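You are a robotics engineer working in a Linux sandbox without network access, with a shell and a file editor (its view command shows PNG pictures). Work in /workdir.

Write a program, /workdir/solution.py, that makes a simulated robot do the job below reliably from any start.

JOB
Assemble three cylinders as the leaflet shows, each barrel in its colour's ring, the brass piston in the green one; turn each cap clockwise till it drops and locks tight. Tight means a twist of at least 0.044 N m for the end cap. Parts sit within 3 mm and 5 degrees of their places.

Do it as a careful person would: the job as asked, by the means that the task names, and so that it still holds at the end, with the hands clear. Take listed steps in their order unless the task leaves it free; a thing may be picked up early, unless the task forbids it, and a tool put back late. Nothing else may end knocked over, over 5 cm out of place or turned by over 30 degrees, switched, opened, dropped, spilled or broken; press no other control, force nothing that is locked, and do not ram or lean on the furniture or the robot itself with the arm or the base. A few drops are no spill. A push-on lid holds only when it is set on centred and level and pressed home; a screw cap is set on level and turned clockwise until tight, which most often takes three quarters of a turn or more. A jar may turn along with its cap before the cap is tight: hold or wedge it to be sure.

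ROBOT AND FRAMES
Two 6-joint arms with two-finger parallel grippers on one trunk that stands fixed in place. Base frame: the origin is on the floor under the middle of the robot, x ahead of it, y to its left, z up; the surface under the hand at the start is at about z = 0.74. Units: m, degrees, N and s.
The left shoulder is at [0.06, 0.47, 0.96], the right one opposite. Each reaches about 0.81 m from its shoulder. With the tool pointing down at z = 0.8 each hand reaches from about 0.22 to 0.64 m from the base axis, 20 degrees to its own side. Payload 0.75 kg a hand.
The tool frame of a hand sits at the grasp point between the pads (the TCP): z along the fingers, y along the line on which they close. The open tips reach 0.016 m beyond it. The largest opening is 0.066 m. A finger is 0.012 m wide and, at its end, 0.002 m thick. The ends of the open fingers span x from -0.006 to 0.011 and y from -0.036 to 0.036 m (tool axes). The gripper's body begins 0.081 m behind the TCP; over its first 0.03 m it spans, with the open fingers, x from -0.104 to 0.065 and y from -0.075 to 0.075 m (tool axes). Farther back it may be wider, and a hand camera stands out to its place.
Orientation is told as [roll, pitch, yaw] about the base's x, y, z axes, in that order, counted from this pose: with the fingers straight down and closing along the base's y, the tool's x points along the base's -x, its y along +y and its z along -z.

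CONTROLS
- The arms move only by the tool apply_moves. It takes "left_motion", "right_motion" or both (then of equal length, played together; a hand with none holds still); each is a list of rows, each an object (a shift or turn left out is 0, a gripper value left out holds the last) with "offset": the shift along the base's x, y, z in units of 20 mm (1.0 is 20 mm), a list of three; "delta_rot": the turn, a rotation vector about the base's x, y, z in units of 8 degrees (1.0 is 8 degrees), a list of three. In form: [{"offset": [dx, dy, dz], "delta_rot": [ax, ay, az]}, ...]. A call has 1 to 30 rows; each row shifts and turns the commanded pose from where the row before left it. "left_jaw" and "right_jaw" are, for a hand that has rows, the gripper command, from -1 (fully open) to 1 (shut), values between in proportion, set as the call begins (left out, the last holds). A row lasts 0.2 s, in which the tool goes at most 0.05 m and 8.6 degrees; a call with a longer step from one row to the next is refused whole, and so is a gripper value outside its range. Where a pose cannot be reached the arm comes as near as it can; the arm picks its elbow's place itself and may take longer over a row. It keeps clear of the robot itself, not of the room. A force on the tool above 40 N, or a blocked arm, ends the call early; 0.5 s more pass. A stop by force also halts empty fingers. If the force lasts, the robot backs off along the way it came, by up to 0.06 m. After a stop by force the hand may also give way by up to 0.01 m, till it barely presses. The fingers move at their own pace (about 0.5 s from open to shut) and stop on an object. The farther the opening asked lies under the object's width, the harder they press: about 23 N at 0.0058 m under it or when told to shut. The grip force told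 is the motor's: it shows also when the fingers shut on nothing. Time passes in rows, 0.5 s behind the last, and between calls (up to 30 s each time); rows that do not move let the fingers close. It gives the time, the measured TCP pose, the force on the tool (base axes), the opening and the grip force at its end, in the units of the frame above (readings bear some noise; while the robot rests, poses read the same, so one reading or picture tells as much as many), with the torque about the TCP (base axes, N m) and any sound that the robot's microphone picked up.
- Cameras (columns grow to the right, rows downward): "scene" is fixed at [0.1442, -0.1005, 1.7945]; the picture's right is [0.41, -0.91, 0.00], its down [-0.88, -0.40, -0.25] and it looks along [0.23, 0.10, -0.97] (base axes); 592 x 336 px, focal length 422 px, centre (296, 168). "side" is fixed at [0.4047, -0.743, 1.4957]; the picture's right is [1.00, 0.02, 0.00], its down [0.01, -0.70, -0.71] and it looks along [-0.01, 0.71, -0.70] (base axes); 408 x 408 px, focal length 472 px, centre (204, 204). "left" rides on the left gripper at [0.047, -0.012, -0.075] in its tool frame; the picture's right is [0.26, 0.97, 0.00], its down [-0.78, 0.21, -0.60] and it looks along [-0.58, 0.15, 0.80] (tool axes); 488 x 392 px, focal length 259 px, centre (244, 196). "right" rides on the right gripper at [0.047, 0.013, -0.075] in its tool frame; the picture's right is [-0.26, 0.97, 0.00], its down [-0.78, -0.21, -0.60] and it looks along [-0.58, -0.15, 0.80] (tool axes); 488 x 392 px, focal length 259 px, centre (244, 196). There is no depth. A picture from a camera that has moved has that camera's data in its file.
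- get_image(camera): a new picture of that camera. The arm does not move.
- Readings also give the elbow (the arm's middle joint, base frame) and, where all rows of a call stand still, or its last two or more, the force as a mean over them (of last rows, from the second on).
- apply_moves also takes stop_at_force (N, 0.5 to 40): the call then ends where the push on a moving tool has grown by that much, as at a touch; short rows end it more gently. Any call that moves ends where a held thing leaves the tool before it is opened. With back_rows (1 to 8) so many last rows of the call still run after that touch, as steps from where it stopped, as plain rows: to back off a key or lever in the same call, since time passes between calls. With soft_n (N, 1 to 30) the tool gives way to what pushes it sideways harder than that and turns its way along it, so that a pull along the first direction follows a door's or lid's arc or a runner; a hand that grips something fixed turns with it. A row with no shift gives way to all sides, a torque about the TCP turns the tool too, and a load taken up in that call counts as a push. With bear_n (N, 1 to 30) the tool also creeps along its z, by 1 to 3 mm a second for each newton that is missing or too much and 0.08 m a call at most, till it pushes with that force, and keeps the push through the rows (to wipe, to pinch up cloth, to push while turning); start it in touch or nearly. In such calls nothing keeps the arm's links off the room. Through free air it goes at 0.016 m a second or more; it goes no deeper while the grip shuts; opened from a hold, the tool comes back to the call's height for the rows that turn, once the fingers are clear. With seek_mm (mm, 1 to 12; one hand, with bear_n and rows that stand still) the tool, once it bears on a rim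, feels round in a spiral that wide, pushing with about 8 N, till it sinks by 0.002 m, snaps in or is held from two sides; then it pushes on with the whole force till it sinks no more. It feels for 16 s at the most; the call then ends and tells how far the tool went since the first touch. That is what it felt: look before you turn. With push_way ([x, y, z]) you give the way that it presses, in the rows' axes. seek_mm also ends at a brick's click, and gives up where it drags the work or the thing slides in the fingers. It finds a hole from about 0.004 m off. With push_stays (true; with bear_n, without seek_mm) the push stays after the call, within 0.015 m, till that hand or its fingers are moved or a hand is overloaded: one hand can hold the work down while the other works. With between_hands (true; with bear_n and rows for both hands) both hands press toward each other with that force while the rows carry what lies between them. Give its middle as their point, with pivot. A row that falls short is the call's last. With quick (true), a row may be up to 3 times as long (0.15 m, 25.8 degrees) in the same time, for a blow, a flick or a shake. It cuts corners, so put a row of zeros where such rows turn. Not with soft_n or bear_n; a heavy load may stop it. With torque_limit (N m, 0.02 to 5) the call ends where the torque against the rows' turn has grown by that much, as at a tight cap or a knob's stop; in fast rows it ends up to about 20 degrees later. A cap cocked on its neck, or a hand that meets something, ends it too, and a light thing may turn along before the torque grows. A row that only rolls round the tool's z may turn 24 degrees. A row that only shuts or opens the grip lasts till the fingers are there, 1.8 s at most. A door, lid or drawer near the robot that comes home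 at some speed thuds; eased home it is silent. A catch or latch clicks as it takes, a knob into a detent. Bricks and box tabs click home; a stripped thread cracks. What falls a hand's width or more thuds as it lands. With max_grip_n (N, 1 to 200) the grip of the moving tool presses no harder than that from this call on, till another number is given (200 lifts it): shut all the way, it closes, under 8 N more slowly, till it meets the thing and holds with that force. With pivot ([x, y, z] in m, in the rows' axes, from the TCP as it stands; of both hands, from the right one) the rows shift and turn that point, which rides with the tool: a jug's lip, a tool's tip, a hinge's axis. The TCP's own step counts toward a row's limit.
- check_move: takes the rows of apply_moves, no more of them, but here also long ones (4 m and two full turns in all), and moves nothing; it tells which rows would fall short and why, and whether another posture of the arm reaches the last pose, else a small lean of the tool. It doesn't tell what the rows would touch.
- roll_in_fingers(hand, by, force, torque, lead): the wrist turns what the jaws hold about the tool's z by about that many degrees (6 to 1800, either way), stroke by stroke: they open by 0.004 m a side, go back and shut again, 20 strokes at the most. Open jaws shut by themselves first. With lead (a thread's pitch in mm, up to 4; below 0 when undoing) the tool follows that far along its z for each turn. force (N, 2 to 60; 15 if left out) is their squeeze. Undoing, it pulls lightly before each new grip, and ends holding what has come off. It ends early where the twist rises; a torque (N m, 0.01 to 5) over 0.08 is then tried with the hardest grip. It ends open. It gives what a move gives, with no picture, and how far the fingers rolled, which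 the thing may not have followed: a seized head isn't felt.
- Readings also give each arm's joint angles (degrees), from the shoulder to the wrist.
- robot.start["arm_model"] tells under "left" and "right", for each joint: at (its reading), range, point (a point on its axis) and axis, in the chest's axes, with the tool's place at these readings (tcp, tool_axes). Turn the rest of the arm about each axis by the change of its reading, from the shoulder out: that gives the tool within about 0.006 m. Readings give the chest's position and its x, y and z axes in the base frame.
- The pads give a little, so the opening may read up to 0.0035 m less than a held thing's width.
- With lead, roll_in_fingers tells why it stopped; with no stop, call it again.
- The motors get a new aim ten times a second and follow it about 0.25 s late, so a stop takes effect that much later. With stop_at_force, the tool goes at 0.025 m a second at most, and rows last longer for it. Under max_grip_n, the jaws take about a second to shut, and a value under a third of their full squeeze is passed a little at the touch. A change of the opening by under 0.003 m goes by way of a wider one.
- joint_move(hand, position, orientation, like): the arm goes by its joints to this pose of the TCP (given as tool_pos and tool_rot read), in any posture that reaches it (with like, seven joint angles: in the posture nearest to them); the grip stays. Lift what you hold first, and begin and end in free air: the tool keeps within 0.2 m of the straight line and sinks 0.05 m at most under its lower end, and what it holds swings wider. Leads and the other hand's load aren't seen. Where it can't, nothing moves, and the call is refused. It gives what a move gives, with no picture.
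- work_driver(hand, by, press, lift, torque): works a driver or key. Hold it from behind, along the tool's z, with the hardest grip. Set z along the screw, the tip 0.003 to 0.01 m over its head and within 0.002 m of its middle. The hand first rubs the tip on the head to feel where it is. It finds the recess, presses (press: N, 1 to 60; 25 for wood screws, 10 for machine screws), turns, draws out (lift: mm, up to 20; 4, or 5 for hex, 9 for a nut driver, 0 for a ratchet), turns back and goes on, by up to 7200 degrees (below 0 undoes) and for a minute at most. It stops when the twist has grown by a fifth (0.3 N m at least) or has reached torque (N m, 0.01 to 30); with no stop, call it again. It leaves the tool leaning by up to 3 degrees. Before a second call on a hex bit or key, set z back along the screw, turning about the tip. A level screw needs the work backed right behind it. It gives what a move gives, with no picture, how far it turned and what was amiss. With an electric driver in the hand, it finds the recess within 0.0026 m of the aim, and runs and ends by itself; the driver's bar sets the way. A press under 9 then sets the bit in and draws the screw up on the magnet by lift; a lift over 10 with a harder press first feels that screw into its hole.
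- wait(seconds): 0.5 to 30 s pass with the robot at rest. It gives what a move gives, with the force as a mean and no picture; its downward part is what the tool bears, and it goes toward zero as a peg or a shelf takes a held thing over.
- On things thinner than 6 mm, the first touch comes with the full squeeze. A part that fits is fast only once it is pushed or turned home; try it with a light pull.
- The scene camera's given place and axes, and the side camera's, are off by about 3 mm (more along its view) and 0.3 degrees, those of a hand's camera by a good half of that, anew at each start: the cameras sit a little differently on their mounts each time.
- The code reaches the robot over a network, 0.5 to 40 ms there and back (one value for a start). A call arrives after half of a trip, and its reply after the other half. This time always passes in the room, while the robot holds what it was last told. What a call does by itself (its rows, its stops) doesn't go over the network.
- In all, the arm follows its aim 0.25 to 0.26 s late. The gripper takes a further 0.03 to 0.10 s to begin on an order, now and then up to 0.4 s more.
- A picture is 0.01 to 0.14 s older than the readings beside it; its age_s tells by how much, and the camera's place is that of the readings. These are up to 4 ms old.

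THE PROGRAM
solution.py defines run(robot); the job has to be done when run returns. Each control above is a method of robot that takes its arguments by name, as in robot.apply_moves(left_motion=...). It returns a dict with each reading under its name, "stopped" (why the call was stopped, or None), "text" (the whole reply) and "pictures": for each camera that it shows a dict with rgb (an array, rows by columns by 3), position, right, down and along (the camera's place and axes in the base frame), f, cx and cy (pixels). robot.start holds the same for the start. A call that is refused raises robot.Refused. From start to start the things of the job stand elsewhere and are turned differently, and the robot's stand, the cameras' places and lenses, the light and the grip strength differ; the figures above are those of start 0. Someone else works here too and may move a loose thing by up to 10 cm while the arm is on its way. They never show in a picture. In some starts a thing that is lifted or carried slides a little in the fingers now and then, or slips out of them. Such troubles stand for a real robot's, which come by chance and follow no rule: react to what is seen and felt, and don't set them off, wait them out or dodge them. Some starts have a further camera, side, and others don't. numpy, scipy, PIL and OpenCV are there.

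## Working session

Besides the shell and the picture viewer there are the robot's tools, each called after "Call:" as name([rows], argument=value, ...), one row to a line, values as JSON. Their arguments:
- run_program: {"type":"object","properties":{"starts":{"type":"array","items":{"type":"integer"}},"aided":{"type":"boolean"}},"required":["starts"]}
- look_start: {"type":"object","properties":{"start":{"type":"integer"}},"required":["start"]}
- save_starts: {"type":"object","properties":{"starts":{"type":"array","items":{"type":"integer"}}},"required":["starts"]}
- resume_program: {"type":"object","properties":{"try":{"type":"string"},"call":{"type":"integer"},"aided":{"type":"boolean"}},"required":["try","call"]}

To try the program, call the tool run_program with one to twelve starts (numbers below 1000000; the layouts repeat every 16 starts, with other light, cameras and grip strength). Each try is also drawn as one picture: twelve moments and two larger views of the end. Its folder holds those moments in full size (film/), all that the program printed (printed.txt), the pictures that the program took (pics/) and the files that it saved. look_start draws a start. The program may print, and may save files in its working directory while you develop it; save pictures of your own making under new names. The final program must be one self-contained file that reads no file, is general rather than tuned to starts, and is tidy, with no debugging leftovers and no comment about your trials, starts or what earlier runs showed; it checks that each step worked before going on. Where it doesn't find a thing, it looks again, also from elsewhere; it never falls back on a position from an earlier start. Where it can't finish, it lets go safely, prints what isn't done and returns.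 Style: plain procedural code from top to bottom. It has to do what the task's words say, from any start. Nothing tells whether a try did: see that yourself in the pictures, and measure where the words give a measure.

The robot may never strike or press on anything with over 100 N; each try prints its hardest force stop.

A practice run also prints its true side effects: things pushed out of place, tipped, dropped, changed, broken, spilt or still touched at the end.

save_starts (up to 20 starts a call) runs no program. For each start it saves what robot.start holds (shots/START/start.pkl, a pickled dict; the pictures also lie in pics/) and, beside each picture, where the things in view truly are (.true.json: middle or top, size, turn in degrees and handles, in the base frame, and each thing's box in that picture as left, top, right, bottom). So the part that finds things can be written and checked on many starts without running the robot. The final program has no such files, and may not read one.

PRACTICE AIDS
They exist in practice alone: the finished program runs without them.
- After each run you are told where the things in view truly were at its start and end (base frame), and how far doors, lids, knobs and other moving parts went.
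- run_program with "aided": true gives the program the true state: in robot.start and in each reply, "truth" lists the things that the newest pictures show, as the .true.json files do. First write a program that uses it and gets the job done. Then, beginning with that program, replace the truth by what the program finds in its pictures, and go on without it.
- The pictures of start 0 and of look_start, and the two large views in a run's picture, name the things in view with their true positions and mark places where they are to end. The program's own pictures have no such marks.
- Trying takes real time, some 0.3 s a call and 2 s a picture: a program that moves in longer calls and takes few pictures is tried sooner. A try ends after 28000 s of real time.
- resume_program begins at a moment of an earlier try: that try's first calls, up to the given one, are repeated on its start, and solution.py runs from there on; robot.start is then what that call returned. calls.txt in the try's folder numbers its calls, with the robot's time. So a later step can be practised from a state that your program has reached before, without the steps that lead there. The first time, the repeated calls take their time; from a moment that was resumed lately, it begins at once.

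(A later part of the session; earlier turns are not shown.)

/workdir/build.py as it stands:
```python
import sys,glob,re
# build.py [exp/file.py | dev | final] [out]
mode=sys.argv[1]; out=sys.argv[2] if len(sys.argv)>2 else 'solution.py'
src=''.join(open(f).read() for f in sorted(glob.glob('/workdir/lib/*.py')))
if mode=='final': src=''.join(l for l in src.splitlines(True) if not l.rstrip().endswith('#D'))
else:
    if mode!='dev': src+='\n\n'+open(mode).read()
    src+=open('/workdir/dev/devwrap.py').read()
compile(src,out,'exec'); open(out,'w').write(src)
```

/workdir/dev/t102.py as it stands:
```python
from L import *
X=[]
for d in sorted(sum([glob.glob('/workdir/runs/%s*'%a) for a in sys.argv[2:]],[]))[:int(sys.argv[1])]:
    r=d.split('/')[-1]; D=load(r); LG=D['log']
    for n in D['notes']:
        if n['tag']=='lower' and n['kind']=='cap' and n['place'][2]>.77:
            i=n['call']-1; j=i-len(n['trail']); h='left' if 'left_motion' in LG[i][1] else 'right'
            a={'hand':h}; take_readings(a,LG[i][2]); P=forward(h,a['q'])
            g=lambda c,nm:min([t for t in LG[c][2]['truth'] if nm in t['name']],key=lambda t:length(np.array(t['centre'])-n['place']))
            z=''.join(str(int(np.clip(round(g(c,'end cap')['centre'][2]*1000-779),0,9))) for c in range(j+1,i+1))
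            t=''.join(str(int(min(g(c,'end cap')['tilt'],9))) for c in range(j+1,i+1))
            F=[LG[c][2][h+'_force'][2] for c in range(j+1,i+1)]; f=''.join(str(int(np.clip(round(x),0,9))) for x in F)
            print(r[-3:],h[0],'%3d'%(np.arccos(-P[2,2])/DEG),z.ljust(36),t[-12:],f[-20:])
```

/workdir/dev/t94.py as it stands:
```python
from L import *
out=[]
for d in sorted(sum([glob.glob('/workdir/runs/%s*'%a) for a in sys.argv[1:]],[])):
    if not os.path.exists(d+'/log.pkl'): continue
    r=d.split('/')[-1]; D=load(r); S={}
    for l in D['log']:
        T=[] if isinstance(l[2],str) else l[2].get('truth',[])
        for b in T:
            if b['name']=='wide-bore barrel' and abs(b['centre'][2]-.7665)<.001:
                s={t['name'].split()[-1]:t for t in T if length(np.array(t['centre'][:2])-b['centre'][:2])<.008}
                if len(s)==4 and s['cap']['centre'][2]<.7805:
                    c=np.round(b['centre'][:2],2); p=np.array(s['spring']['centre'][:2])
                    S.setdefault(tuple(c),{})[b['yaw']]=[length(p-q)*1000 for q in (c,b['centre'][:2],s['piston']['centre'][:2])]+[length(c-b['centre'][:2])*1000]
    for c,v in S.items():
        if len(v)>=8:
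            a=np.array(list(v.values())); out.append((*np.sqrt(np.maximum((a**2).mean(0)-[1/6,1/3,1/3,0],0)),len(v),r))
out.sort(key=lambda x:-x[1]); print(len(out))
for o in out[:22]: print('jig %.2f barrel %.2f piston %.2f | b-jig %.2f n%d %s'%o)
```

Call:
run_program(starts=[424,425,426,430], aided=true)

```text
start 424: the program ran to its end; ended at 727 s after 637 calls; force stops 0; side effects: none; picture: runs/063_start424/film.png
truly, at the start (base frame, m): wide-bore barrel middle [0.428, 0.194, 0.752], turned -62.0 degrees; large piston middle [0.569, -0.061, 0.751], turned -128.0 degrees; coil spring middle [0.371, -0.024, 0.748], turned -176.0 degrees; narrow-bore barrel middle [0.382, 0.034, 0.752], turned 59.0 degrees; small piston middle [0.589, -0.159, 0.751], turned 53.0 degrees; coil spring middle [0.501, -0.172, 0.748], turned -50.0 degrees; wide-bore barrel middle [0.409, -0.087, 0.752], turned 164.0 degrees; large piston middle [0.54, -0.162, 0.751], turned 165.0 degrees; coil spring middle [0.438, -0.326, 0.748], turned -55.0 degrees; end cap middle [0.311, -0.188, 0.764], turned -69.0 degrees; end cap middle [0.332, -0.242, 0.764], turned -34.0 degrees; end cap middle [0.352, -0.297, 0.764], turned 1.0 degrees; cap stand middle [0.332, -0.242, 0.752], turned -69.0 degrees; small parts tray middle [0.52, -0.275, 0.744], turned -90.0 degrees
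truly, at the end (base frame, m): wide-bore barrel middle [0.47, 0.05, 0.766], turned 37.0 degrees; large piston middle [0.471, 0.05, 0.767], turned -110.0 degrees; narrow-bore barrel middle [0.355, 0.114, 0.752], turned 58.0 degrees; small piston middle [0.589, -0.159, 0.751], turned 53.0 degrees; wide-bore barrel middle [0.334, -0.079, 0.752], turned 177.0 degrees; large piston middle [0.334, -0.079, 0.753], turned -134.0 degrees; coil spring middle [0.335, -0.079, 0.755], turned 82.0 degrees; end cap middle [0.336, -0.077, 0.768], turned -79.0 degrees; end cap middle [0.332, -0.242, 0.764], turned -34.0 degrees; end cap middle [0.352, -0.297, 0.764], turned 1.0 degrees; cap stand middle [0.332, -0.242, 0.752], turned -69.0 degrees; small parts tray middle [0.52, -0.275, 0.744], turned -90.0 degrees; red tape gun middle [0.459, 0.469, 0.769], turned 10.0 degrees; brown carton back bottom flap middle [0.359, 0.735, 0.751], turned to 0.0 degrees (shut 90.0, open 0.0); brown carton back wall middle [0.445, 0.735, 0.751], turned to 178.0 degrees (shut 90.0, open 0.0); leaflet middle [0.763, 0.008, 0.873], turned -81.0 degrees
truly, parts that move: brown carton right wall turns from 90 (shut) to 0 (open) degrees: 2 at the start, 2 to 2 on the way, 2 at the end; brown carton right bottom flap turns from 90 (shut) to 0 (open) degrees: -0 at the start, -0 to -0 on the way, -0 at the end; brown carton back bottom flap turns from 90 (shut) to 0 (open) degrees: 0 at the start, 0 to 0 on the way, 0 at the end; brown carton back wall turns from 90 (shut) to 0 (open) degrees: 178 at the start, 178 to 178 on the way, 178 at the end
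calls 637 real 366 cpu 41

start 425: the program ran to its end; ended at 736 s after 583 calls; force stops 0; side effects: none; picture: runs/063_start425/film.png
truly, at the start (base frame, m): wide-bore barrel middle [0.598, 0.338, 0.752], turned -121.0 degrees; large piston middle [0.293, -0.039, 0.751], turned -56.0 degrees; coil spring middle [0.392, -0.13, 0.748], turned 160.0 degrees; narrow-bore barrel middle [0.36, -0.017, 0.752], turned -39.0 degrees; small piston middle [0.566, -0.073, 0.751], turned -62.0 degrees; coil spring middle [0.54, -0.029, 0.748], turned -175.0 degrees; wide-bore barrel middle [0.381, 0.094, 0.752], turned -7.0 degrees; large piston middle [0.449, -0.17, 0.754], turned -148.0 degrees; coil spring middle [0.59, -0.147, 0.748], turned 107.0 degrees; end cap middle [0.364, -0.19, 0.764], turned -114.0 degrees; end cap middle [0.341, -0.243, 0.764], turned -79.0 degrees; end cap middle [0.318, -0.297, 0.764], turned -44.0 degrees; cap stand middle [0.341, -0.243, 0.752], turned -114.0 degrees; red tape gun middle [0.459, 0.469, 0.769], turned 10.0 degrees; small parts tray middle [0.52, -0.275, 0.744], turned -90.0 degrees
truly, at the end (base frame, m): wide-bore barrel middle [0.409, 0.184, 0.752], turned 175.0 degrees; large piston middle [0.41, 0.184, 0.753], turned -65.0 degrees; coil spring middle [0.326, -0.094, 0.755], turned 126.0 degrees; narrow-bore barrel middle [0.36, -0.017, 0.752], turned -39.0 degrees; small piston middle [0.566, -0.073, 0.751], turned -62.0 degrees; coil spring middle [0.41, 0.184, 0.755], turned 160.0 degrees; wide-bore barrel middle [0.327, -0.093, 0.752], turned 27.0 degrees; large piston middle [0.326, -0.093, 0.753], turned -123.0 degrees; coil spring middle [0.59, -0.147, 0.748], turned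 107.0 degrees; end cap middle [0.409, 0.184, 0.765], turned -11.0 degrees; end cap middle [0.341, -0.244, 0.764], turned -78.0 degrees; end cap middle [0.327, -0.093, 0.765], turned -47.0 degrees; cap stand middle [0.341, -0.244, 0.752], turned -114.0 degrees; small parts tray middle [0.52, -0.275, 0.744], turned -90.0 degrees; red tape gun middle [0.459, 0.469, 0.769], turned 10.0 degrees; leaflet middle [0.731, -0.134, 0.873], turned -95.0 degrees
truly, parts that move: brown carton right wall turns from 90 (shut) to 0 (open) degrees: 2 at the start, 2 to 2 on the way, 2 at the end; brown carton back bottom flap turns from 90 (shut) to 0 (open) degrees: 0 at the start, 0 to 0 on the way, 0 at the end; brown carton right bottom flap turns from 90 (shut) to 0 (open) degrees: -0 at the start, -0 to -0 on the way, -0 at the end
calls 583 real 346 cpu 43

start 426: the program ran to its end; ended at 685 s after 544 calls; force stops 0; side effects: none; picture: runs/063_start426/film.png
truly, at the start (base frame, m): wide-bore barrel middle [0.537, 0.06, 0.752], turned 130.0 degrees; large piston middle [0.415, -0.14, 0.751], turned 113.0 degrees; coil spring middle [0.589, -0.24, 0.748], turned 28.0 degrees; narrow-bore barrel middle [0.372, 0.158, 0.752], turned -30.0 degrees; small piston middle [0.327, -0.111, 0.751], turned -144.0 degrees; coil spring middle [0.691, -0.235, 0.748], turned 41.0 degrees; wide-bore barrel middle [0.316, -0.06, 0.752], turned -8.0 degrees; large piston middle [0.517, -0.163, 0.751], turned -164.0 degrees; coil spring middle [0.545, -0.082, 0.748], turned 59.0 degrees; end cap middle [0.364, -0.197, 0.764], turned -110.0 degrees; end cap middle [0.344, -0.251, 0.764], turned -75.0 degrees; end cap middle [0.324, -0.306, 0.764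], turned -40.0 degrees; cap stand middle [0.344, -0.251, 0.752], turned -110.0 degrees; small parts tray middle [0.52, -0.275, 0.744], turned -90.0 degrees; leaflet middle [0.73, 0.042, 0.873], turned -87.0 degrees; red tape gun middle [0.459, 0.469, 0.769], turned 10.0 degrees
truly, at the end (base frame, m): wide-bore barrel middle [0.47, 0.05, 0.766], turned 108.0 degrees; large piston middle [0.446, -0.24, 0.753], turned 79.0 degrees; coil spring middle [0.445, -0.24, 0.755], turned 28.0 degrees; narrow-bore barrel middle [0.372, 0.158, 0.752], turned -30.0 degrees; small piston middle [0.327, -0.111, 0.751], turned -144.0 degrees; wide-bore barrel middle [0.445, -0.239, 0.752], turned 35.0 degrees; large piston middle [0.47, 0.051, 0.767], turned -113.0 degrees; coil spring middle [0.47, 0.051, 0.769], turned 77.0 degrees; end cap middle [0.47, 0.05, 0.779], turned 40.0 degrees; end cap middle [0.343, -0.253, 0.764], turned -75.0 degrees; end cap middle [0.445, -0.239, 0.766], turned -150.0 degrees; small parts tray middle [0.52, -0.275, 0.744], turned -90.0 degrees; cap stand middle [0.343, -0.253, 0.752], turned -110.0 degrees; black plug middle [0.505, -0.501, 0.746], turned -90.0 degrees; red tape gun middle [0.459, 0.469, 0.769], turned 10.0 degrees; black lead middle [0.378, -0.525, 0.743]
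truly, parts that move: brown carton back wall turns from 90 (shut) to 0 (open) degrees: 178 at the start, 178 to 178 on the way, 178 at the end; brown carton right bottom flap turns from 90 (shut) to 0 (open) degrees: -0 at the start, -0 to -0 on the way, -0 at the end; brown carton right wall turns from 90 (shut) to 0 (open) degrees: 2 at the start, 2 to 2 on the way, 2 at the end
calls 544 real 331 cpu 43

start 430: the program ran to its end; ended at 1004 s after 886 calls; force stops 0; side effects: none; picture: runs/063_start430/film.png
truly, at the start (base frame, m): wide-bore barrel middle [0.477, 0.202, 0.752], turned 64.0 degrees; large piston middle [0.28, 0.051, 0.751], turned 146.0 degrees; coil spring middle [0.303, -0.291, 0.748], turned 162.0 degrees; narrow-bore barrel middle [0.491, 0.126, 0.752], turned -34.0 degrees; small piston middle [0.604, -0.254, 0.751], turned -156.0 degrees; coil spring middle [0.284, -0.002, 0.748], turned -43.0 degrees; wide-bore barrel middle [0.345, 0.023, 0.752], turned 33.0 degrees; large piston middle [0.471, -0.067, 0.751], turned 82.0 degrees; coil spring middle [0.581, -0.315, 0.748], turned -4.0 degrees; end cap middle [0.362, -0.127, 0.764], turned -121.0 degrees; end cap middle [0.332, -0.177, 0.764], turned -86.0 degrees; end cap middle [0.303, -0.227, 0.764], turned -51.0 degrees; cap stand middle [0.332, -0.177, 0.752], turned -121.0 degrees; small parts tray middle [0.47, -0.225, 0.744], turned -90.0 degrees; leaflet middle [0.667, -0.011, 0.873], turned -94.0 degrees; black plug middle [0.455, -0.451, 0.746], turned -90.0 degrees
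truly, at the end (base frame, m): wide-bore barrel middle [0.42, 0.099, 0.766], turned 32.0 degrees; large piston middle [0.419, 0.099, 0.767], turned 159.0 degrees; coil spring middle [0.284, -0.063, 0.755], turned -51.0 degrees; narrow-bore barrel middle [0.491, 0.126, 0.752], turned -34.0 degrees; small piston middle [0.604, -0.254, 0.751], turned -156.0 degrees; coil spring middle [0.419, 0.098, 0.769], turned -45.0 degrees; wide-bore barrel middle [0.286, -0.063, 0.752], turned 79.0 degrees; large piston middle [0.285, -0.063, 0.753], turned 151.0 degrees; coil spring middle [0.581, -0.315, 0.748], turned -4.0 degrees; end cap middle [0.286, -0.063, 0.765], turned 1.0 degrees; end cap middle [0.332, -0.176, 0.764], turned -85.0 degrees; end cap middle [0.303, -0.226, 0.764], turned -50.0 degrees; cap stand middle [0.332, -0.176, 0.752], turned -120.0 degrees; small parts tray middle [0.47, -0.225, 0.744], turned -90.0 degrees; red tape gun middle [0.409, 0.519, 0.769], turned 10.0 degrees; leaflet middle [0.667, -0.011, 0.873], turned -94.0 degrees
calls 886 real 542 cpu 59
```

```bash
cd /workdir/dev; python3 t93.py 063; python3 t102.py 2 063
```

```text
(0, 'set', 11, 11) 4 tilt 0.0 [0.0, 0.0, 0.0, 0.0]
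(0, 'set', 12, 11) 1 tilt 0.0 [0.0]
(0, 'set', 16, 14) 1 tilt 1.0 [1.0]
(0, 'set', 27, 25) 3 tilt 2.3 [0.0, 1.0, 2.0]
(0, 'set', 28, 25) 1 tilt 2.0 [3.0]
(0, 'set', 28, 28) 1 tilt 2.0 [0.0]
(0, 'set', 29, 28) 1 tilt 2.0 [0.0]
(0, 'set', 35, 25) 1 tilt 22.0 [3.6]
(0, 'set', 36, 25) 1 tilt 13.0 [6.1]
(1, 'set', 11, 12) 1 tilt 0.0 [1.4]
(1, 'set', 12, 11) 2 tilt 0.0 [0.0, 0.0]
(1, 'set', 27, 25) 1 tilt 3.0 [1.0]
(1, 'set', 38, 25) 1 tilt 19.0 [3.6]
(1, 'set', 45, 25) 1 tilt 12.0 [4.2]
424 r  26 99999898654444444444444444444444444444444444 122222222333 64645668756575655565
424 r  26 99998776444444444444444444444444444444444444 111111212222 56656755567666666776
424 r  25 99999985644444444444444444444444444444444444 111121112222 45975446566566566656
424 r  26 99996655544444444444444444444444444  100000101011 43424634457666676767
424 r   2 9998744444444444444444444            111111111222 12551234344478776666
425 r  26 99988764445332333322222222222222222222222222 222233333334 85464545868766667566
425 r   0 999966643333333333333333333332       222222222222 33656667897697677779
```

```bash
cd /workdir; dev/e <<'EOF'
sub('g','''# How a part is led in: its cant in degrees, and how deep it must go in millimetres.
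ENTRIES = {"barrel": (0, 4.5), "piston": (12, 7), "spring": (4, 4.3), "cap": (0, 3.2)}''','''# How a part is led in: its cant in degrees, how deep it must go in millimetres, and how often it may be rubbed.
ENTRIES = {"barrel": (0, 4.5, 12), "piston": (12, 7, 12), "spring": (4, 4.3, 12), "cap": (0, 2.8, 6)}''')
sub('g','cant, depth = ENTRIES[sort]','cant, depth, patience = ENTRIES[sort]')
sub('g','sway, patience=14)','sway, patience)')
EOF
python3 build.py dev
```

```text
(no output)
```

Call:
run_program(starts=[434,435,436,437,438,439,440,441,442,443,444,445], aided=true)

```text
start 434: the program ran to its end; ended at 1046 s after 781 calls; force stops 0; side effects: none; picture: runs/064_start434/film.png
truly, at the start (base frame, m): wide-bore barrel middle [0.375, 0.156, 0.752], turned 2.0 degrees; large piston middle [0.595, -0.12, 0.751], turned -62.0 degrees; coil spring middle [0.59, -0.005, 0.748], turned 91.0 degrees; narrow-bore barrel middle [0.383, -0.021, 0.752], turned 120.0 degrees; small piston middle [0.563, -0.043, 0.751], turned 163.0 degrees; coil spring middle [0.645, -0.236, 0.748], turned 140.0 degrees; wide-bore barrel middle [0.536, 0.131, 0.752], turned 111.0 degrees; large piston middle [0.591, 0.092, 0.751], turned -151.0 degrees; coil spring middle [0.325, -0.093, 0.748], turned 35.0 degrees; end cap middle [0.43, -0.177, 0.764], turned -96.0 degrees; end cap middle [0.424, -0.235, 0.764], turned -61.0 degrees; end cap middle [0.419, -0.293, 0.764], turned -26.0 degrees; cap stand middle [0.424, -0.235, 0.752], turned -96.0 degrees; small parts tray middle [0.52, -0.225, 0.744], turned -90.0 degrees; black lead middle [0.378, -0.475, 0.743]
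truly, at the end (base frame, m): wide-bore barrel middle [0.47, 0.1, 0.766], turned -43.0 degrees; large piston middle [0.47, -0.06, 0.767], turned -175.0 degrees; coil spring middle [0.47, -0.06, 0.769], turned -18.0 degrees; narrow-bore barrel middle [0.469, 0.02, 0.766], turned 25.0 degrees; small piston middle [0.47, 0.02, 0.767], turned 95.0 degrees; coil spring middle [0.47, 0.019, 0.769], turned 64.0 degrees; wide-bore barrel middle [0.47, -0.06, 0.766], turned -74.0 degrees; large piston middle [0.47, 0.101, 0.767], turned 63.0 degrees; coil spring middle [0.47, 0.1, 0.769], turned -89.0 degrees; end cap middle [0.469, 0.02, 0.779], turned -94.0 degrees; end cap middle [0.47, 0.1, 0.779], turned 74.0 degrees; end cap middle [0.47, -0.06, 0.779], turned 54.0 degrees; black lead middle [0.378, -0.475, 0.743]; red tape gun middle [0.459, 0.519, 0.769], turned 10.0 degrees; black plug middle [0.505, -0.451, 0.746], turned -90.0 degrees; black plug middle [0.505, -0.499, 0.746], turned -90.0 degrees
truly, parts that move: brown carton right wall turns from 90 (shut) to 0 (open) degrees: 2 at the start, 2 to 2 on the way, 2 at the end
calls 781 real 590 cpu 57

start 435: the program ran to its end; ended at 1082 s after 836 calls; force stops 0; side effects: none; picture: runs/064_start435/film.png
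truly, at the start (base frame, m): wide-bore barrel middle [0.271, 0.23, 0.752], turned -122.0 degrees; large piston middle [0.285, -0.163, 0.751], turned 89.0 degrees; narrow-bore barrel middle [0.358, 0.161, 0.752], turned -130.0 degrees; small piston middle [0.653, -0.324, 0.751], turned -165.0 degrees; coil spring middle [0.469, -0.134, 0.748], turned 21.0 degrees; wide-bore barrel middle [0.512, -0.033, 0.752], turned 161.0 degrees; large piston middle [0.234, -0.198, 0.751], turned 130.0 degrees; coil spring middle [0.504, -0.228, 0.748], turned 5.0 degrees; end cap middle [0.315, -0.223, 0.764], turned -76.0 degrees; end cap middle [0.329, -0.279, 0.764], turned -41.0 degrees; end cap middle [0.342, -0.335, 0.764], turned -6.0 degrees; cap stand middle [0.329, -0.279, 0.752], turned -76.0 degrees; small parts tray middle [0.47, -0.325, 0.744], turned -90.0 degrees; red tape gun middle [0.409, 0.419, 0.769], turned 10.0 degrees; leaflet middle [0.706, -0.033, 0.873], turned -92.0 degrees
truly, at the end (base frame, m): wide-bore barrel middle [0.42, 0.0, 0.766], turned -5.0 degrees; large piston middle [0.419, -0.001, 0.767], turned 34.0 degrees; coil spring middle [0.419, -0.08, 0.769], turned 105.0 degrees; narrow-bore barrel middle [0.42, -0.08, 0.766], turned -78.0 degrees; wide-bore barrel middle [0.42, -0.16, 0.766], turned 6.0 degrees; coil spring middle [0.419, 0.001, 0.769], turned -57.0 degrees; end cap middle [0.42, -0.16, 0.779], turned 128.0 degrees; end cap middle [0.42, -0.08, 0.779], turned 162.0 degrees; end cap middle [0.42, 0.0, 0.779], turned -4.0 degrees; red tape gun middle [0.409, 0.419, 0.769], turned 10.0 degrees; black plug middle [0.455, -0.551, 0.746], turned -90.0 degrees; black lead middle [0.328, -0.575, 0.743]; small parts tray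 middle [0.47, -0.325, 0.744], turned -90.0 degrees; cap stand middle [0.328, -0.279, 0.752], turned -77.0 degrees; black plug middle [0.455, -0.599, 0.746], turned -90.0 degrees; brown carton back wall middle [0.395, 0.685, 0.751], turned to 178.0 degrees (shut 90.0, open 0.0)
truly, parts that move: brown carton right wall turns from 90 (shut) to 0 (open) degrees: 2 at the start, 2 to 2 on the way, 2 at the end; brown carton right top flap turns from 90 (shut) to 0 (open) degrees: -0 at the start, -0 to -0 on the way, -0 at the end; brown carton right bottom flap turns from 90 (shut) to 0 (open) degrees: -0 at the start, -0 to -0 on the way, -0 at the end; brown carton back wall turns from 90 (shut) to 0 (open) degrees: 178 at the start, 178 to 178 on the way, 178 at the end; brown carton back bottom flap turns from 90 (shut) to 0 (open) degrees: 0 at the start, 0 to 0 on the way, 0 at the end
calls 836 real 614 cpu 64

start 436: the program ran to its end; ended at 1138 s after 927 calls; force stops 0; side effects: none; picture: runs/064_start436/film.png
truly, at the start (base frame, m): wide-bore barrel middle [0.533, -0.058, 0.752], turned 108.0 degrees; large piston middle [0.415, 0.05, 0.751], turned 60.0 degrees; coil spring middle [0.514, -0.135, 0.748], turned -40.0 degrees; narrow-bore barrel middle [0.38, 0.294, 0.752], turned -123.0 degrees; small piston middle [0.336, -0.002, 0.751], turned 100.0 degrees; wide-bore barrel middle [0.387, 0.206, 0.752], turned -31.0 degrees; large piston middle [0.419, -0.099, 0.751], turned 39.0 degrees; coil spring middle [0.293, -0.125, 0.748], turned -6.0 degrees; end cap middle [0.388, -0.167, 0.764], turned -76.0 degrees; end cap middle [0.403, -0.223, 0.764], turned -41.0 degrees; end cap middle [0.417, -0.279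, 0.764], turned -6.0 degrees; cap stand middle [0.403, -0.223, 0.752], turned -76.0 degrees; red tape gun middle [0.459, 0.519, 0.769], turned 10.0 degrees; small parts tray middle [0.528, -0.239, 0.744], turned -95.0 degrees; leaflet middle [0.748, 0.045, 0.873], turned -93.0 degrees
truly, at the end (base frame, m): wide-bore barrel middle [0.471, 0.1, 0.766], turned -75.0 degrees; large piston middle [0.47, 0.1, 0.767], turned -76.0 degrees; narrow-bore barrel middle [0.47, 0.02, 0.766], turned -129.0 degrees; small piston middle [0.47, 0.02, 0.767], turned -16.0 degrees; coil spring middle [0.469, -0.06, 0.769], turned -79.0 degrees; wide-bore barrel middle [0.47, -0.061, 0.766], turned -8.0 degrees; large piston middle [0.469, -0.061, 0.767], turned -66.0 degrees; coil spring middle [0.471, 0.101, 0.769], turned -109.0 degrees; end cap middle [0.471, 0.1, 0.779], turned 47.0 degrees; end cap middle [0.47, 0.02, 0.779], turned 112.0 degrees; end cap middle [0.47, -0.061, 0.779], turned -8.0 degrees; black lead middle [0.378, -0.475, 0.743]; red tape gun middle [0.459, 0.519, 0.769], turned 10.0 degrees; black plug middle [0.505, -0.451, 0.746], turned -90.0 degrees; black plug middle [0.505, -0.499, 0.746], turned -90.0 degrees; blue lead middle [0.378, -0.625, 0.743]
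truly, parts that move: brown carton right wall turns from 90 (shut) to 0 (open) degrees: 2 at the start, 2 to 2 on the way, 2 at the end; brown carton right bottom flap turns from 90 (shut) to 0 (open) degrees: -0 at the start, -0 to -0 on the way, -0 at the end
calls 927 real 655 cpu 62

start 437: the program ran to its end; ended at 950 s after 697 calls; force stops 0; side effects: none; picture: runs/064_start437/film.png
truly, at the start (base frame, m): wide-bore barrel middle [0.343, 0.224, 0.752], turned -179.0 degrees; large piston middle [0.312, 0.042, 0.751], turned -76.0 degrees; narrow-bore barrel middle [0.268, -0.063, 0.752], turned 143.0 degrees; small piston middle [0.349, -0.025, 0.751], turned 125.0 degrees; coil spring middle [0.247, -0.256, 0.748], turned 125.0 degrees; wide-bore barrel middle [0.288, 0.156, 0.752], turned 125.0 degrees; large piston middle [0.467, 0.199, 0.751], turned -134.0 degrees; coil spring middle [0.296, -0.28, 0.748], turned -106.0 degrees; end cap middle [0.377, -0.173, 0.764], turned -101.0 degrees; end cap middle [0.366, -0.23, 0.764], turned -66.0 degrees; end cap middle [0.355, -0.287, 0.764], turned -31.0 degrees; cap stand middle [0.366, -0.23, 0.752], turned -101.0 degrees; small parts tray middle [0.47, -0.225, 0.744], turned -90.0 degrees; red tape gun middle [0.409, 0.519, 0.769], turned 10.0 degrees; leaflet middle [0.703, 0.005, 0.873], turned -94.0 degrees; black plug middle [0.455, -0.451, 0.746], turned -90.0 degrees
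truly, at the end (base frame, m): wide-bore barrel middle [0.42, 0.1, 0.766], turned 90.0 degrees; large piston middle [0.419, -0.06, 0.767], turned 136.0 degrees; narrow-bore barrel middle [0.42, 0.02, 0.766], turned 117.0 degrees; small piston middle [0.419, 0.02, 0.767], turned -9.0 degrees; coil spring middle [0.42, 0.021, 0.769], turned -113.0 degrees; wide-bore barrel middle [0.42, -0.06, 0.766], turned 134.0 degrees; large piston middle [0.419, 0.1, 0.767], turned 55.0 degrees; coil spring middle [0.42, -0.062, 0.769], turned 59.0 degrees; end cap middle [0.42, 0.1, 0.779], turned -156.0 degrees; end cap middle [0.42, 0.02, 0.779], turned -118.0 degrees; end cap middle [0.42, -0.06, 0.779], turned 127.0 degrees; red tape gun middle [0.409, 0.519, 0.769], turned 10.0 degrees; black lead middle [0.328, -0.475, 0.743]; black plug middle [0.455, -0.451, 0.746], turned -90.0 degrees; black plug middle [0.455, -0.499, 0.746], turned -90.0 degrees; blue plug middle [0.455, -0.601, 0.746], turned -90.0 degrees
truly, parts that move: brown carton right wall turns from 90 (shut) to 0 (open) degrees: 2 at the start, 2 to 2 on the way, 2 at the end
calls 697 real 561 cpu 62

start 438: the program ran to its end; ended at 986 s after 771 calls; force stops 0; side effects: none; picture: runs/064_start438/film.png
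truly, at the start (base frame, m): wide-bore barrel middle [0.586, -0.059, 0.752], turned 178.0 degrees; large piston middle [0.525, -0.108, 0.751], turned 75.0 degrees; coil spring middle [0.41, 0.045, 0.748], turned 141.0 degrees; narrow-bore barrel middle [0.308, -0.073, 0.752], turned -87.0 degrees; small piston middle [0.387, -0.298, 0.751], turned 52.0 degrees; coil spring middle [0.418, -0.175, 0.748], turned 9.0 degrees; wide-bore barrel middle [0.351, 0.045, 0.752], turned -71.0 degrees; large piston middle [0.723, -0.351, 0.751], turned -25.0 degrees; coil spring middle [0.419, -0.212, 0.748], turned 40.0 degrees; end cap middle [0.324, -0.173, 0.764], turned -101.0 degrees; end cap middle [0.313, -0.23, 0.764], turned -66.0 degrees; end cap middle [0.302, -0.287, 0.764], turned -31.0 degrees; cap stand middle [0.313, -0.23, 0.752], turned -101.0 degrees; small parts tray middle [0.52, -0.325, 0.744], turned -90.0 degrees; red tape gun middle [0.459, 0.419, 0.769], turned 10.0 degrees
truly, at the end (base frame, m): wide-bore barrel middle [0.47, 0.0, 0.766], turned 88.0 degrees; large piston middle [0.47, -0.001, 0.767], turned -31.0 degrees; narrow-bore barrel middle [0.47, -0.08, 0.766], turned 30.0 degrees; small piston middle [0.471, -0.08, 0.767], turned -124.0 degrees; wide-bore barrel middle [0.47, -0.16, 0.766], turned 128.0 degrees; large piston middle [0.469, -0.16, 0.767], turned -126.0 degrees; end cap middle [0.47, -0.08, 0.779], turned 29.0 degrees; end cap middle [0.47, -0.16, 0.779], turned 130.0 degrees; end cap middle [0.47, 0.0, 0.779], turned -33.0 degrees; red tape gun middle [0.459, 0.419, 0.769], turned 10.0 degrees; black lead middle [0.378, -0.575, 0.743]; black plug middle [0.505, -0.551, 0.746], turned -90.0 degrees; small parts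 tray middle [0.52, -0.325, 0.744], turned -90.0 degrees; cap stand middle [0.311, -0.232, 0.752], turned -101.0 degrees; black plug middle [0.505, -0.599, 0.746], turned -90.0 degrees; brown carton back bottom flap middle [0.359, 0.685, 0.751], turned to 0.0 degrees (shut 90.0, open 0.0)
truly, parts that move: brown carton back bottom flap turns from 90 (shut) to 0 (open) degrees: 0 at the start, 0 to 0 on the way, 0 at the end; brown carton right bottom flap turns from 90 (shut) to 0 (open) degrees: -0 at the start, -0 to -0 on the way, -0 at the end; brown carton right wall turns from 90 (shut) to 0 (open) degrees: 2 at the start, 2 to 2 on the way, 2 at the end; brown carton back wall turns from 90 (shut) to 0 (open) degrees: 178 at the start, 178 to 178 on the way, 178 at the end; brown carton back top flap turns from 90 (shut) to 0 (open) degrees: 0 at the start, 0 to 0 on the way, 0 at the end
calls 771 real 588 cpu 59

start 439: the program ran to its end; ended at 933 s after 666 calls; force stops 0; side effects: none; picture: runs/064_start439/film.png
truly, at the start (base frame, m): wide-bore barrel middle [0.445, 0.066, 0.752], turned 87.0 degrees; large piston middle [0.193, -0.32, 0.751], turned -65.0 degrees; narrow-bore barrel middle [0.305, -0.033, 0.752], turned 53.0 degrees; small piston middle [0.42, -0.236, 0.751], turned 70.0 degrees; coil spring middle [0.473, -0.068, 0.748], turned -165.0 degrees; wide-bore barrel middle [0.306, 0.093, 0.752], turned 38.0 degrees; large piston middle [0.26, -0.227, 0.751], turned -28.0 degrees; coil spring middle [0.558, -0.381, 0.748], turned 85.0 degrees; end cap middle [0.271, -0.33, 0.764], turned -93.0 degrees; end cap middle [0.268, -0.388, 0.764], turned -58.0 degrees; end cap middle [0.265, -0.446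, 0.764], turned -23.0 degrees; small parts tray middle [0.42, -0.375, 0.744], turned -90.0 degrees; cap stand middle [0.268, -0.388, 0.752], turned -93.0 degrees; leaflet middle [0.649, -0.101, 0.873], turned -107.0 degrees
truly, at the end (base frame, m): wide-bore barrel middle [0.37, -0.051, 0.766], turned -59.0 degrees; large piston middle [0.37, -0.21, 0.767], turned -149.0 degrees; coil spring middle [0.369, -0.052, 0.769], turned -121.0 degrees; narrow-bore barrel middle [0.37, -0.13, 0.766], turned -84.0 degrees; small piston middle [0.37, -0.131, 0.767], turned -38.0 degrees; coil spring middle [0.37, -0.13, 0.769], turned 58.0 degrees; wide-bore barrel middle [0.37, -0.21, 0.766], turned -82.0 degrees; large piston middle [0.369, -0.051, 0.767], turned -123.0 degrees; coil spring middle [0.372, -0.211, 0.769], turned 65.0 degrees; end cap middle [0.37, -0.051, 0.779], turned 58.0 degrees; end cap middle [0.37, -0.21, 0.779], turned 156.0 degrees; end cap middle [0.37, -0.13, 0.779], turned -85.0 degrees; red tape gun middle [0.359, 0.369, 0.769], turned 10.0 degrees; small parts tray middle [0.42, -0.375, 0.744], turned -90.0 degrees; cap stand middle [0.267, -0.388, 0.752], turned -93.0 degrees; black plug middle [0.405, -0.601, 0.746], turned -90.0 degrees
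truly, parts that move: brown carton right wall turns from 90 (shut) to 0 (open) degrees: 2 at the start, 2 to 2 on the way, 2 at the end; brown carton right top flap turns from 90 (shut) to 0 (open) degrees: -0 at the start, -0 to -0 on the way, -0 at the end; brown carton back wall turns from 90 (shut) to 0 (open) degrees: 178 at the start, 178 to 178 on the way, 178 at the end; brown carton back top flap turns from 90 (shut) to 0 (open) degrees: 0 at the start, 0 to 0 on the way, 0 at the end; brown carton back bottom flap turns from 90 (shut) to 0 (open) degrees: 0 at the start, 0 to 0 on the way, 0 at the end
calls 666 real 559 cpu 63

start 440: the program ran to its end; ended at 1011 s after 775 calls; force stops 0; side effects: none; picture: runs/064_start440/film.png
truly, at the start (base frame, m): wide-bore barrel middle [0.428, 0.194, 0.752], turned -62.0 degrees; large piston middle [0.569, -0.061, 0.751], turned -128.0 degrees; coil spring middle [0.371, -0.024, 0.748], turned -176.0 degrees; narrow-bore barrel middle [0.382, 0.034, 0.752], turned 59.0 degrees; small piston middle [0.589, -0.159, 0.751], turned 53.0 degrees; coil spring middle [0.501, -0.172, 0.748], turned -50.0 degrees; wide-bore barrel middle [0.409, -0.087, 0.752], turned 164.0 degrees; large piston middle [0.54, -0.162, 0.751], turned 165.0 degrees; coil spring middle [0.438, -0.326, 0.748], turned -55.0 degrees; end cap middle [0.311, -0.188, 0.764], turned -69.0 degrees; end cap middle [0.332, -0.242, 0.764], turned -34.0 degrees; end cap middle [0.352, -0.297, 0.764], turned 1.0 degrees; cap stand middle [0.332, -0.242, 0.752], turned -69.0 degrees; small parts tray middle [0.52, -0.275, 0.744], turned -90.0 degrees; black lead middle [0.378, -0.525, 0.743]; black plug middle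 [0.505, -0.501, 0.746], turned -90.0 degrees
truly, at the end (base frame, m): wide-bore barrel middle [0.47, 0.05, 0.766], turned -69.0 degrees; large piston middle [0.47, 0.05, 0.767], turned 124.0 degrees; narrow-bore barrel middle [0.47, -0.03, 0.766], turned -67.0 degrees; small piston middle [0.47, -0.03, 0.767], turned -62.0 degrees; coil spring middle [0.47, -0.11, 0.769], turned -179.0 degrees; wide-bore barrel middle [0.47, -0.11, 0.766], turned -3.0 degrees; large piston middle [0.469, -0.11, 0.767], turned 34.0 degrees; coil spring middle [0.47, -0.03, 0.769], turned -31.0 degrees; end cap middle [0.47, 0.05, 0.779], turned -71.0 degrees; end cap middle [0.47, -0.11, 0.779], turned 113.0 degrees; end cap middle [0.47, -0.03, 0.779], turned -71.0 degrees; red tape gun middle [0.459, 0.469, 0.769], turned 10.0 degrees; black lead middle [0.378, -0.525, 0.743]; black plug middle [0.505, -0.501, 0.746], turned -90.0 degrees; black plug middle [0.505, -0.549, 0.746], turned -90.0 degrees; cap stand middle [0.331, -0.242, 0.752], turned -69.0 degrees
truly, parts that move: brown carton right bottom flap turns from 90 (shut) to 0 (open) degrees: -0 at the start, -0 to -0 on the way, -0 at the end
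calls 775 real 573 cpu 59

start 441: the program ran to its end; ended at 944 s after 725 calls; force stops 0; side effects: none; picture: runs/064_start441/film.png
truly, at the start (base frame, m): wide-bore barrel middle [0.598, 0.338, 0.752], turned -121.0 degrees; large piston middle [0.293, -0.039, 0.751], turned -56.0 degrees; coil spring middle [0.392, -0.13, 0.748], turned 160.0 degrees; narrow-bore barrel middle [0.36, -0.017, 0.752], turned -39.0 degrees; small piston middle [0.566, -0.073, 0.751], turned -62.0 degrees; coil spring middle [0.54, -0.029, 0.748], turned -175.0 degrees; wide-bore barrel middle [0.381, 0.094, 0.752], turned -7.0 degrees; large piston middle [0.449, -0.17, 0.754], turned -148.0 degrees; coil spring middle [0.59, -0.147, 0.748], turned 107.0 degrees; end cap middle [0.364, -0.19, 0.764], turned -114.0 degrees; end cap middle [0.341, -0.243, 0.764], turned -79.0 degrees; end cap middle [0.318, -0.297, 0.764], turned -44.0 degrees; cap stand middle [0.341, -0.243, 0.752], turned -114.0 degrees; small parts tray middle [0.52, -0.275, 0.744], turned -90.0 degrees; red tape gun middle [0.459, 0.469, 0.769], turned 10.0 degrees; leaflet middle [0.731, -0.134, 0.873], turned -95.0 degrees
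truly, at the end (base frame, m): wide-bore barrel middle [0.471, 0.05, 0.766], turned 77.0 degrees; large piston middle [0.471, 0.05, 0.767], turned -160.0 degrees; coil spring middle [0.469, -0.109, 0.769], turned 36.0 degrees; narrow-bore barrel middle [0.47, -0.03, 0.766], turned -160.0 degrees; small piston middle [0.471, -0.03, 0.767], turned -173.0 degrees; coil spring middle [0.471, -0.03, 0.769], turned 84.0 degrees; wide-bore barrel middle [0.47, -0.11, 0.766], turned -143.0 degrees; large piston middle [0.47, -0.11, 0.767], turned 72.0 degrees; coil spring middle [0.469, 0.051, 0.769], turned -8.0 degrees; end cap middle [0.471, 0.05, 0.779], turned -164.0 degrees; end cap middle [0.47, -0.03, 0.779], turned 73.0 degrees; end cap middle [0.47, -0.11, 0.779], turned 102.0 degrees; red tape gun middle [0.459, 0.469, 0.769], turned 10.0 degrees; black lead middle [0.378, -0.525, 0.743]; black plug middle [0.505, -0.501, 0.746], turned -90.0 degrees; black plug middle [0.505, -0.549, 0.746], turned -90.0 degrees
truly, parts that move: brown carton right wall turns from 90 (shut) to 0 (open) degrees: 2 at the start, 2 to 2 on the way, 2 at the end; brown carton right bottom flap turns from 90 (shut) to 0 (open) degrees: -0 at the start, -0 to -0 on the way, -0 at the end; brown carton back bottom flap turns from 90 (shut) to 0 (open) degrees: 0 at the start, 0 to 0 on the way, 0 at the end
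calls 725 real 554 cpu 65

start 442: the program ran to its end; ended at 1058 s after 817 calls; force stops 0; side effects: none; picture: runs/064_start442/film.png
truly, at the start (base frame, m): wide-bore barrel middle [0.537, 0.06, 0.752], turned 130.0 degrees; large piston middle [0.415, -0.14, 0.751], turned 113.0 degrees; coil spring middle [0.589, -0.24, 0.748], turned 28.0 degrees; narrow-bore barrel middle [0.372, 0.158, 0.752], turned -30.0 degrees; small piston middle [0.327, -0.111, 0.751], turned -144.0 degrees; coil spring middle [0.691, -0.235, 0.748], turned 41.0 degrees; wide-bore barrel middle [0.316, -0.06, 0.752], turned -8.0 degrees; large piston middle [0.517, -0.163, 0.751], turned -164.0 degrees; coil spring middle [0.545, -0.082, 0.748], turned 59.0 degrees; end cap middle [0.364, -0.197, 0.764], turned -110.0 degrees; end cap middle [0.344, -0.251, 0.764], turned -75.0 degrees; end cap middle [0.324, -0.306, 0.764], turned -40.0 degrees; cap stand middle [0.344, -0.251, 0.752], turned -110.0 degrees; small parts tray middle [0.52, -0.275, 0.744], turned -90.0 degrees; leaflet middle [0.73, 0.042, 0.873], turned -87.0 degrees
truly, at the end (base frame, m): wide-bore barrel middle [0.469, 0.05, 0.766], turned -5.0 degrees; large piston middle [0.469, 0.05, 0.767], turned -9.0 degrees; coil spring middle [0.47, -0.03, 0.769], turned -84.0 degrees; narrow-bore barrel middle [0.47, -0.031, 0.766], turned 40.0 degrees; small piston middle [0.47, -0.03, 0.767], turned 156.0 degrees; coil spring middle [0.469, -0.109, 0.769], turned -55.0 degrees; wide-bore barrel middle [0.47, -0.11, 0.766], turned -86.0 degrees; large piston middle [0.47, -0.11, 0.767], turned 62.0 degrees; coil spring middle [0.471, 0.05, 0.769], turned -48.0 degrees; end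 cap middle [0.47, -0.11, 0.779], turned 39.0 degrees; end cap middle [0.469, 0.05, 0.779], turned -128.0 degrees; end cap middle [0.47, -0.031, 0.779], turned -79.0 degrees; red tape gun middle [0.459, 0.469, 0.769], turned 10.0 degrees; black lead middle [0.378, -0.525, 0.743]; black plug middle [0.505, -0.501, 0.746], turned -90.0 degrees; black plug middle [0.505, -0.549, 0.746], turned -90.0 degrees
truly, parts that move: brown carton right wall turns from 90 (shut) to 0 (open) degrees: 2 at the start, 2 to 2 on the way, 2 at the end; brown carton right bottom flap turns from 90 (shut) to 0 (open) degrees: -0 at the start, -0 to -0 on the way, -0 at the end
calls 817 real 594 cpu 62

start 443: the program ran to its end; ended at 1041 s after 776 calls; force stops 0; side effects: none; picture: runs/064_start443/film.png
truly, at the start (base frame, m): wide-bore barrel middle [0.601, 0.026, 0.752], turned -43.0 degrees; large piston middle [0.364, 0.081, 0.751], turned -100.0 degrees; coil spring middle [0.479, -0.068, 0.748], turned -14.0 degrees; narrow-bore barrel middle [0.433, 0.115, 0.752], turned 66.0 degrees; small piston middle [0.68, -0.235, 0.751], turned 164.0 degrees; coil spring middle [0.584, 0.095, 0.748], turned -136.0 degrees; wide-bore barrel middle [0.598, 0.235, 0.752], turned -15.0 degrees; large piston middle [0.408, -0.043, 0.751], turned -13.0 degrees; coil spring middle [0.597, -0.042, 0.748], turned -123.0 degrees; end cap middle [0.426, -0.104, 0.764], turned -91.0 degrees; end cap middle [0.424, -0.162, 0.764], turned -56.0 degrees; end cap middle [0.423, -0.22, 0.764], turned -21.0 degrees; cap stand middle [0.424, -0.162, 0.752], turned -91.0 degrees; small parts tray middle [0.57, -0.175, 0.744], turned -90.0 degrees; leaflet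 middle [0.767, 0.118, 0.873], turned -87.0 degrees; black lead middle [0.428, -0.425, 0.743]
truly, at the end (base frame, m): wide-bore barrel middle [0.52, 0.15, 0.766], turned -109.0 degrees; coil spring middle [0.52, 0.071, 0.769], turned -104.0 degrees; narrow-bore barrel middle [0.52, 0.07, 0.766], turned 25.0 degrees; small piston middle [0.52, 0.071, 0.767], turned 102.0 degrees; wide-bore barrel middle [0.52, -0.011, 0.766], turned -71.0 degrees; large piston middle [0.521, -0.011, 0.767], turned -33.0 degrees; end cap middle [0.52, 0.15, 0.779], turned 126.0 degrees; end cap middle [0.52, -0.011, 0.779], turned -70.0 degrees; end cap middle [0.52, 0.07, 0.779], turned -92.0 degrees; black lead middle [0.428, -0.425, 0.743]; blue lead middle [0.429, -0.575, 0.743]; black plug middle [0.555, -0.449, 0.746], turned -90.0 degrees; red tape gun middle [0.509, 0.569, 0.769], turned 10.0 degrees; black plug middle [0.555, -0.401, 0.746], turned -90.0 degrees; blue plug middle [0.555, -0.551, 0.746], turned -90.0 degrees; blue plug middle [0.555, -0.599, 0.746], turned -90.0 degrees
calls 776 real 593 cpu 59

start 444: the program ran to its end; ended at 1033 s after 790 calls; force stops 0; side effects: none; picture: runs/064_start444/film.png
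truly, at the start (base frame, m): wide-bore barrel middle [0.269, 0.268, 0.752], turned 118.0 degrees; large piston middle [0.25, -0.283, 0.751], turned -1.0 degrees; coil spring middle [0.326, -0.095, 0.748], turned -52.0 degrees; narrow-bore barrel middle [0.285, 0.101, 0.752], turned 163.0 degrees; small piston middle [0.544, -0.081, 0.751], turned -173.0 degrees; coil spring middle [0.235, -0.108, 0.748], turned 166.0 degrees; wide-bore barrel middle [0.512, -0.026, 0.752], turned 76.0 degrees; large piston middle [0.498, -0.14, 0.751], turned -143.0 degrees; coil spring middle [0.319, -0.138, 0.748], turned -176.0 degrees; end cap middle [0.334, -0.205, 0.764], turned -84.0 degrees; end cap middle [0.34, -0.262, 0.764], turned -49.0 degrees; end cap middle [0.346, -0.32, 0.764], turned -14.0 degrees; cap stand middle [0.34, -0.262, 0.752], turned -84.0 degrees; small parts tray middle [0.47, -0.275, 0.744], turned -90.0 degrees; red tape gun middle [0.409, 0.469, 0.769], turned 10.0 degrees; leaflet middle [0.722, -0.018, 0.873], turned -94.0 degrees
truly, at the end (base frame, m): wide-bore barrel middle [0.42, 0.05, 0.766], turned -123.0 degrees; large piston middle [0.42, 0.05, 0.767], turned -67.0 degrees; narrow-bore barrel middle [0.42, -0.031, 0.766], turned 169.0 degrees; small piston middle [0.42, -0.03, 0.767], turned 67.0 degrees; wide-bore barrel middle [0.42, -0.11, 0.766], turned -40.0 degrees; large piston middle [0.42, -0.109, 0.767], turned 97.0 degrees; coil spring middle [0.422, 0.05, 0.769], turned 107.0 degrees; end cap middle [0.42, -0.031, 0.779], turned 177.0 degrees; end cap middle [0.42, 0.05, 0.779], turned 116.0 degrees; end cap middle [0.42, -0.11, 0.779], turned 78.0 degrees; red tape gun middle [0.409, 0.469, 0.769], turned 10.0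 degrees; black lead middle [0.328, -0.525, 0.743]; black plug middle [0.455, -0.501, 0.746], turned -90.0 degrees; black plug middle [0.455, -0.549, 0.746], turned -90.0 degrees; cap stand middle [0.34, -0.263, 0.752], turned -84.0 degrees; small parts tray middle [0.47, -0.275, 0.744], turned -90.0 degrees
truly, parts that move: brown carton back bottom flap turns from 90 (shut) to 0 (open) degrees: 0 at the start, 0 to 0 on the way, 0 at the end; brown carton right wall turns from 90 (shut) to 0 (open) degrees: 2 at the start, 2 to 2 on the way, 2 at the end; brown carton back wall turns from 90 (shut) to 0 (open) degrees: 178 at the start, 178 to 178 on the way, 178 at the end
calls 790 real 597 cpu 60

start 445: the program ran to its end; ended at 1022 s after 769 calls; force stops 0; side effects: none; picture: runs/064_start445/film.png
truly, at the start (base frame, m): wide-bore barrel middle [0.36, 0.049, 0.752], turned 174.0 degrees; large piston middle [0.419, -0.09, 0.751], turned -153.0 degrees; coil spring middle [0.334, -0.228, 0.748], turned 120.0 degrees; narrow-bore barrel middle [0.556, 0.323, 0.752], turned 10.0 degrees; small piston middle [0.573, -0.01, 0.751], turned 113.0 degrees; coil spring middle [0.698, -0.237, 0.748], turned 75.0 degrees; wide-bore barrel middle [0.332, -0.114, 0.752], turned -168.0 degrees; large piston middle [0.545, -0.055, 0.751], turned 132.0 degrees; coil spring middle [0.607, -0.07, 0.748], turned -156.0 degrees; end cap middle [0.4, -0.221, 0.764], turned -93.0 degrees; end cap middle [0.398, -0.279, 0.764], turned -58.0 degrees; end cap middle [0.395, -0.337, 0.764], turned -23.0 degrees; cap stand middle [0.398, -0.279, 0.752], turned -93.0 degrees; small parts tray middle [0.52, -0.275, 0.744], turned -90.0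 degrees
truly, at the end (base frame, m): wide-bore barrel middle [0.471, 0.05, 0.766], turned 103.0 degrees; large piston middle [0.47, 0.05, 0.767], turned 82.0 degrees; coil spring middle [0.469, 0.05, 0.769], turned 149.0 degrees; narrow-bore barrel middle [0.469, -0.03, 0.766], turned -52.0 degrees; small piston middle [0.469, -0.031, 0.767], turned -7.0 degrees; coil spring middle [0.47, -0.031, 0.769], turned 7.0 degrees; wide-bore barrel middle [0.469, -0.11, 0.766], turned 125.0 degrees; large piston middle [0.469, -0.11, 0.767], turned -10.0 degrees; coil spring middle [0.468, -0.109, 0.769], turned 82.0 degrees; end cap middle [0.469, -0.03, 0.779], turned -167.0 degrees; end cap middle [0.471, 0.05, 0.779], turned -142.0 degrees; end cap middle [0.469, -0.11, 0.779], turned -115.0 degrees; red tape gun middle [0.459, 0.469, 0.769], turned 10.0 degrees; black lead middle [0.378, -0.525, 0.743]; black plug middle [0.505, -0.501, 0.746], turned -90.0 degrees; cap stand middle [0.398, -0.279, 0.752], turned -93.0 degrees
truly, parts that move: brown carton right bottom flap turns from 90 (shut) to 0 (open) degrees: -0 at the start, -0 to -0 on the way, -0 at the end
calls 769 real 576 cpu 58
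```

```bash
cd /workdir; dev/s 064; cd dev; python3 t94.py 064 | head -5
```

```text
064_434 <o2.2> | 440 Cy r -2 <n39> L(779,117) | 558 Cg r u -2 <n39> L(779,1) | 680 Cw r -1 L(779,8)
064_435 <o2.3> | 387 Sg r !!390{gone} u <o2.4> | 542 Cy r + L(779,1) | 632 Cg r -2 L(779,0) | 721 Cw r -2 <n39> L(779,2)
064_436 | 40 By r -5 -5 -5 -4 !!212{the barrel does not go in} relay -6 | 307 Bw l !!309{gone} | 433 Pw r r -10 + | 623 Cy r + L(779,2) | 739 Cg r -1 L(779,1) | 833 Cw r -1 L(779,0)
064_437 | 123 Bw l !!126{gone} | 400 Cy r -3 L(779,114) | 504 Cg r -1 L(779,5) | 607 Cw r -3 L(779,113)
064_438 | 335 Sg r -4 + | 447 Cy r -4 -4 u <n39> L(779,119) | 585 Cg r -2 L(779,119) | 679 Cw r -2 L(779,2)
064_439 | 184 Pg r !!196{(right hand): the held thing left the tool; the } !!201{gone} | 204 Pg l !!207{gone} | 398 Cy r -1 L(779,117) | 485 Cg r -2 L(779,119) | 574 Cw r -1 L(779,118)
064_440 | 239 Pw r -9 + <o2.1> <o2.2> | 482 Cy r -1 L(779,118) | 586 Cg r -2 L(779,116) | 678 Cw r -2 L(779,116)
064_441 | 280 Sy r !!282{gone} | 429 Cy r -2 L(779,119) | 531 Cg r -3 u L(779,113) | 633 Cw r -1 L(779,5)
064_442 <o2.0> <o2.3> u | 423 Sw r !!426{gone} <o2.2> | 492 Cy r + u L(779,117) | 603 Cg r -1 L(779,1) | 704 Cw r -2 <n39> L(779,5)
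064_443 | 323 Sg r relay -6 <o2.5> | 448 Cy l -1 -1 L(779,115) | 573 Cg r -3 L(779,3) | 674 Cw r -2 L(779,1)
064_444 | 44 By l !!46{gone} | 427 Cy r -0 <n40> L(779,119) | 590 Cg r -2 L(779,8) | 691 Cw r -1 L(779,118)
064_445 | 154 Py r !!156{gone} | 442 Cy r -0 u <n39> L(779,115) | 566 Cg r -3 <n39> L(779,5) | 675 Cw r -0 L(779,0)
23
jig 2.51 barrel 2.35 piston 1.37 | b-jig 0.53 n18 064_start437
jig 2.38 barrel 2.20 piston 1.43 | b-jig 0.67 n18 064_start439
jig 2.00 barrel 2.00 piston 1.80 | b-jig 0.24 n18 064_start437
jig 2.00 barrel 1.91 piston 1.45 | b-jig 0.53 n18 064_start445
```

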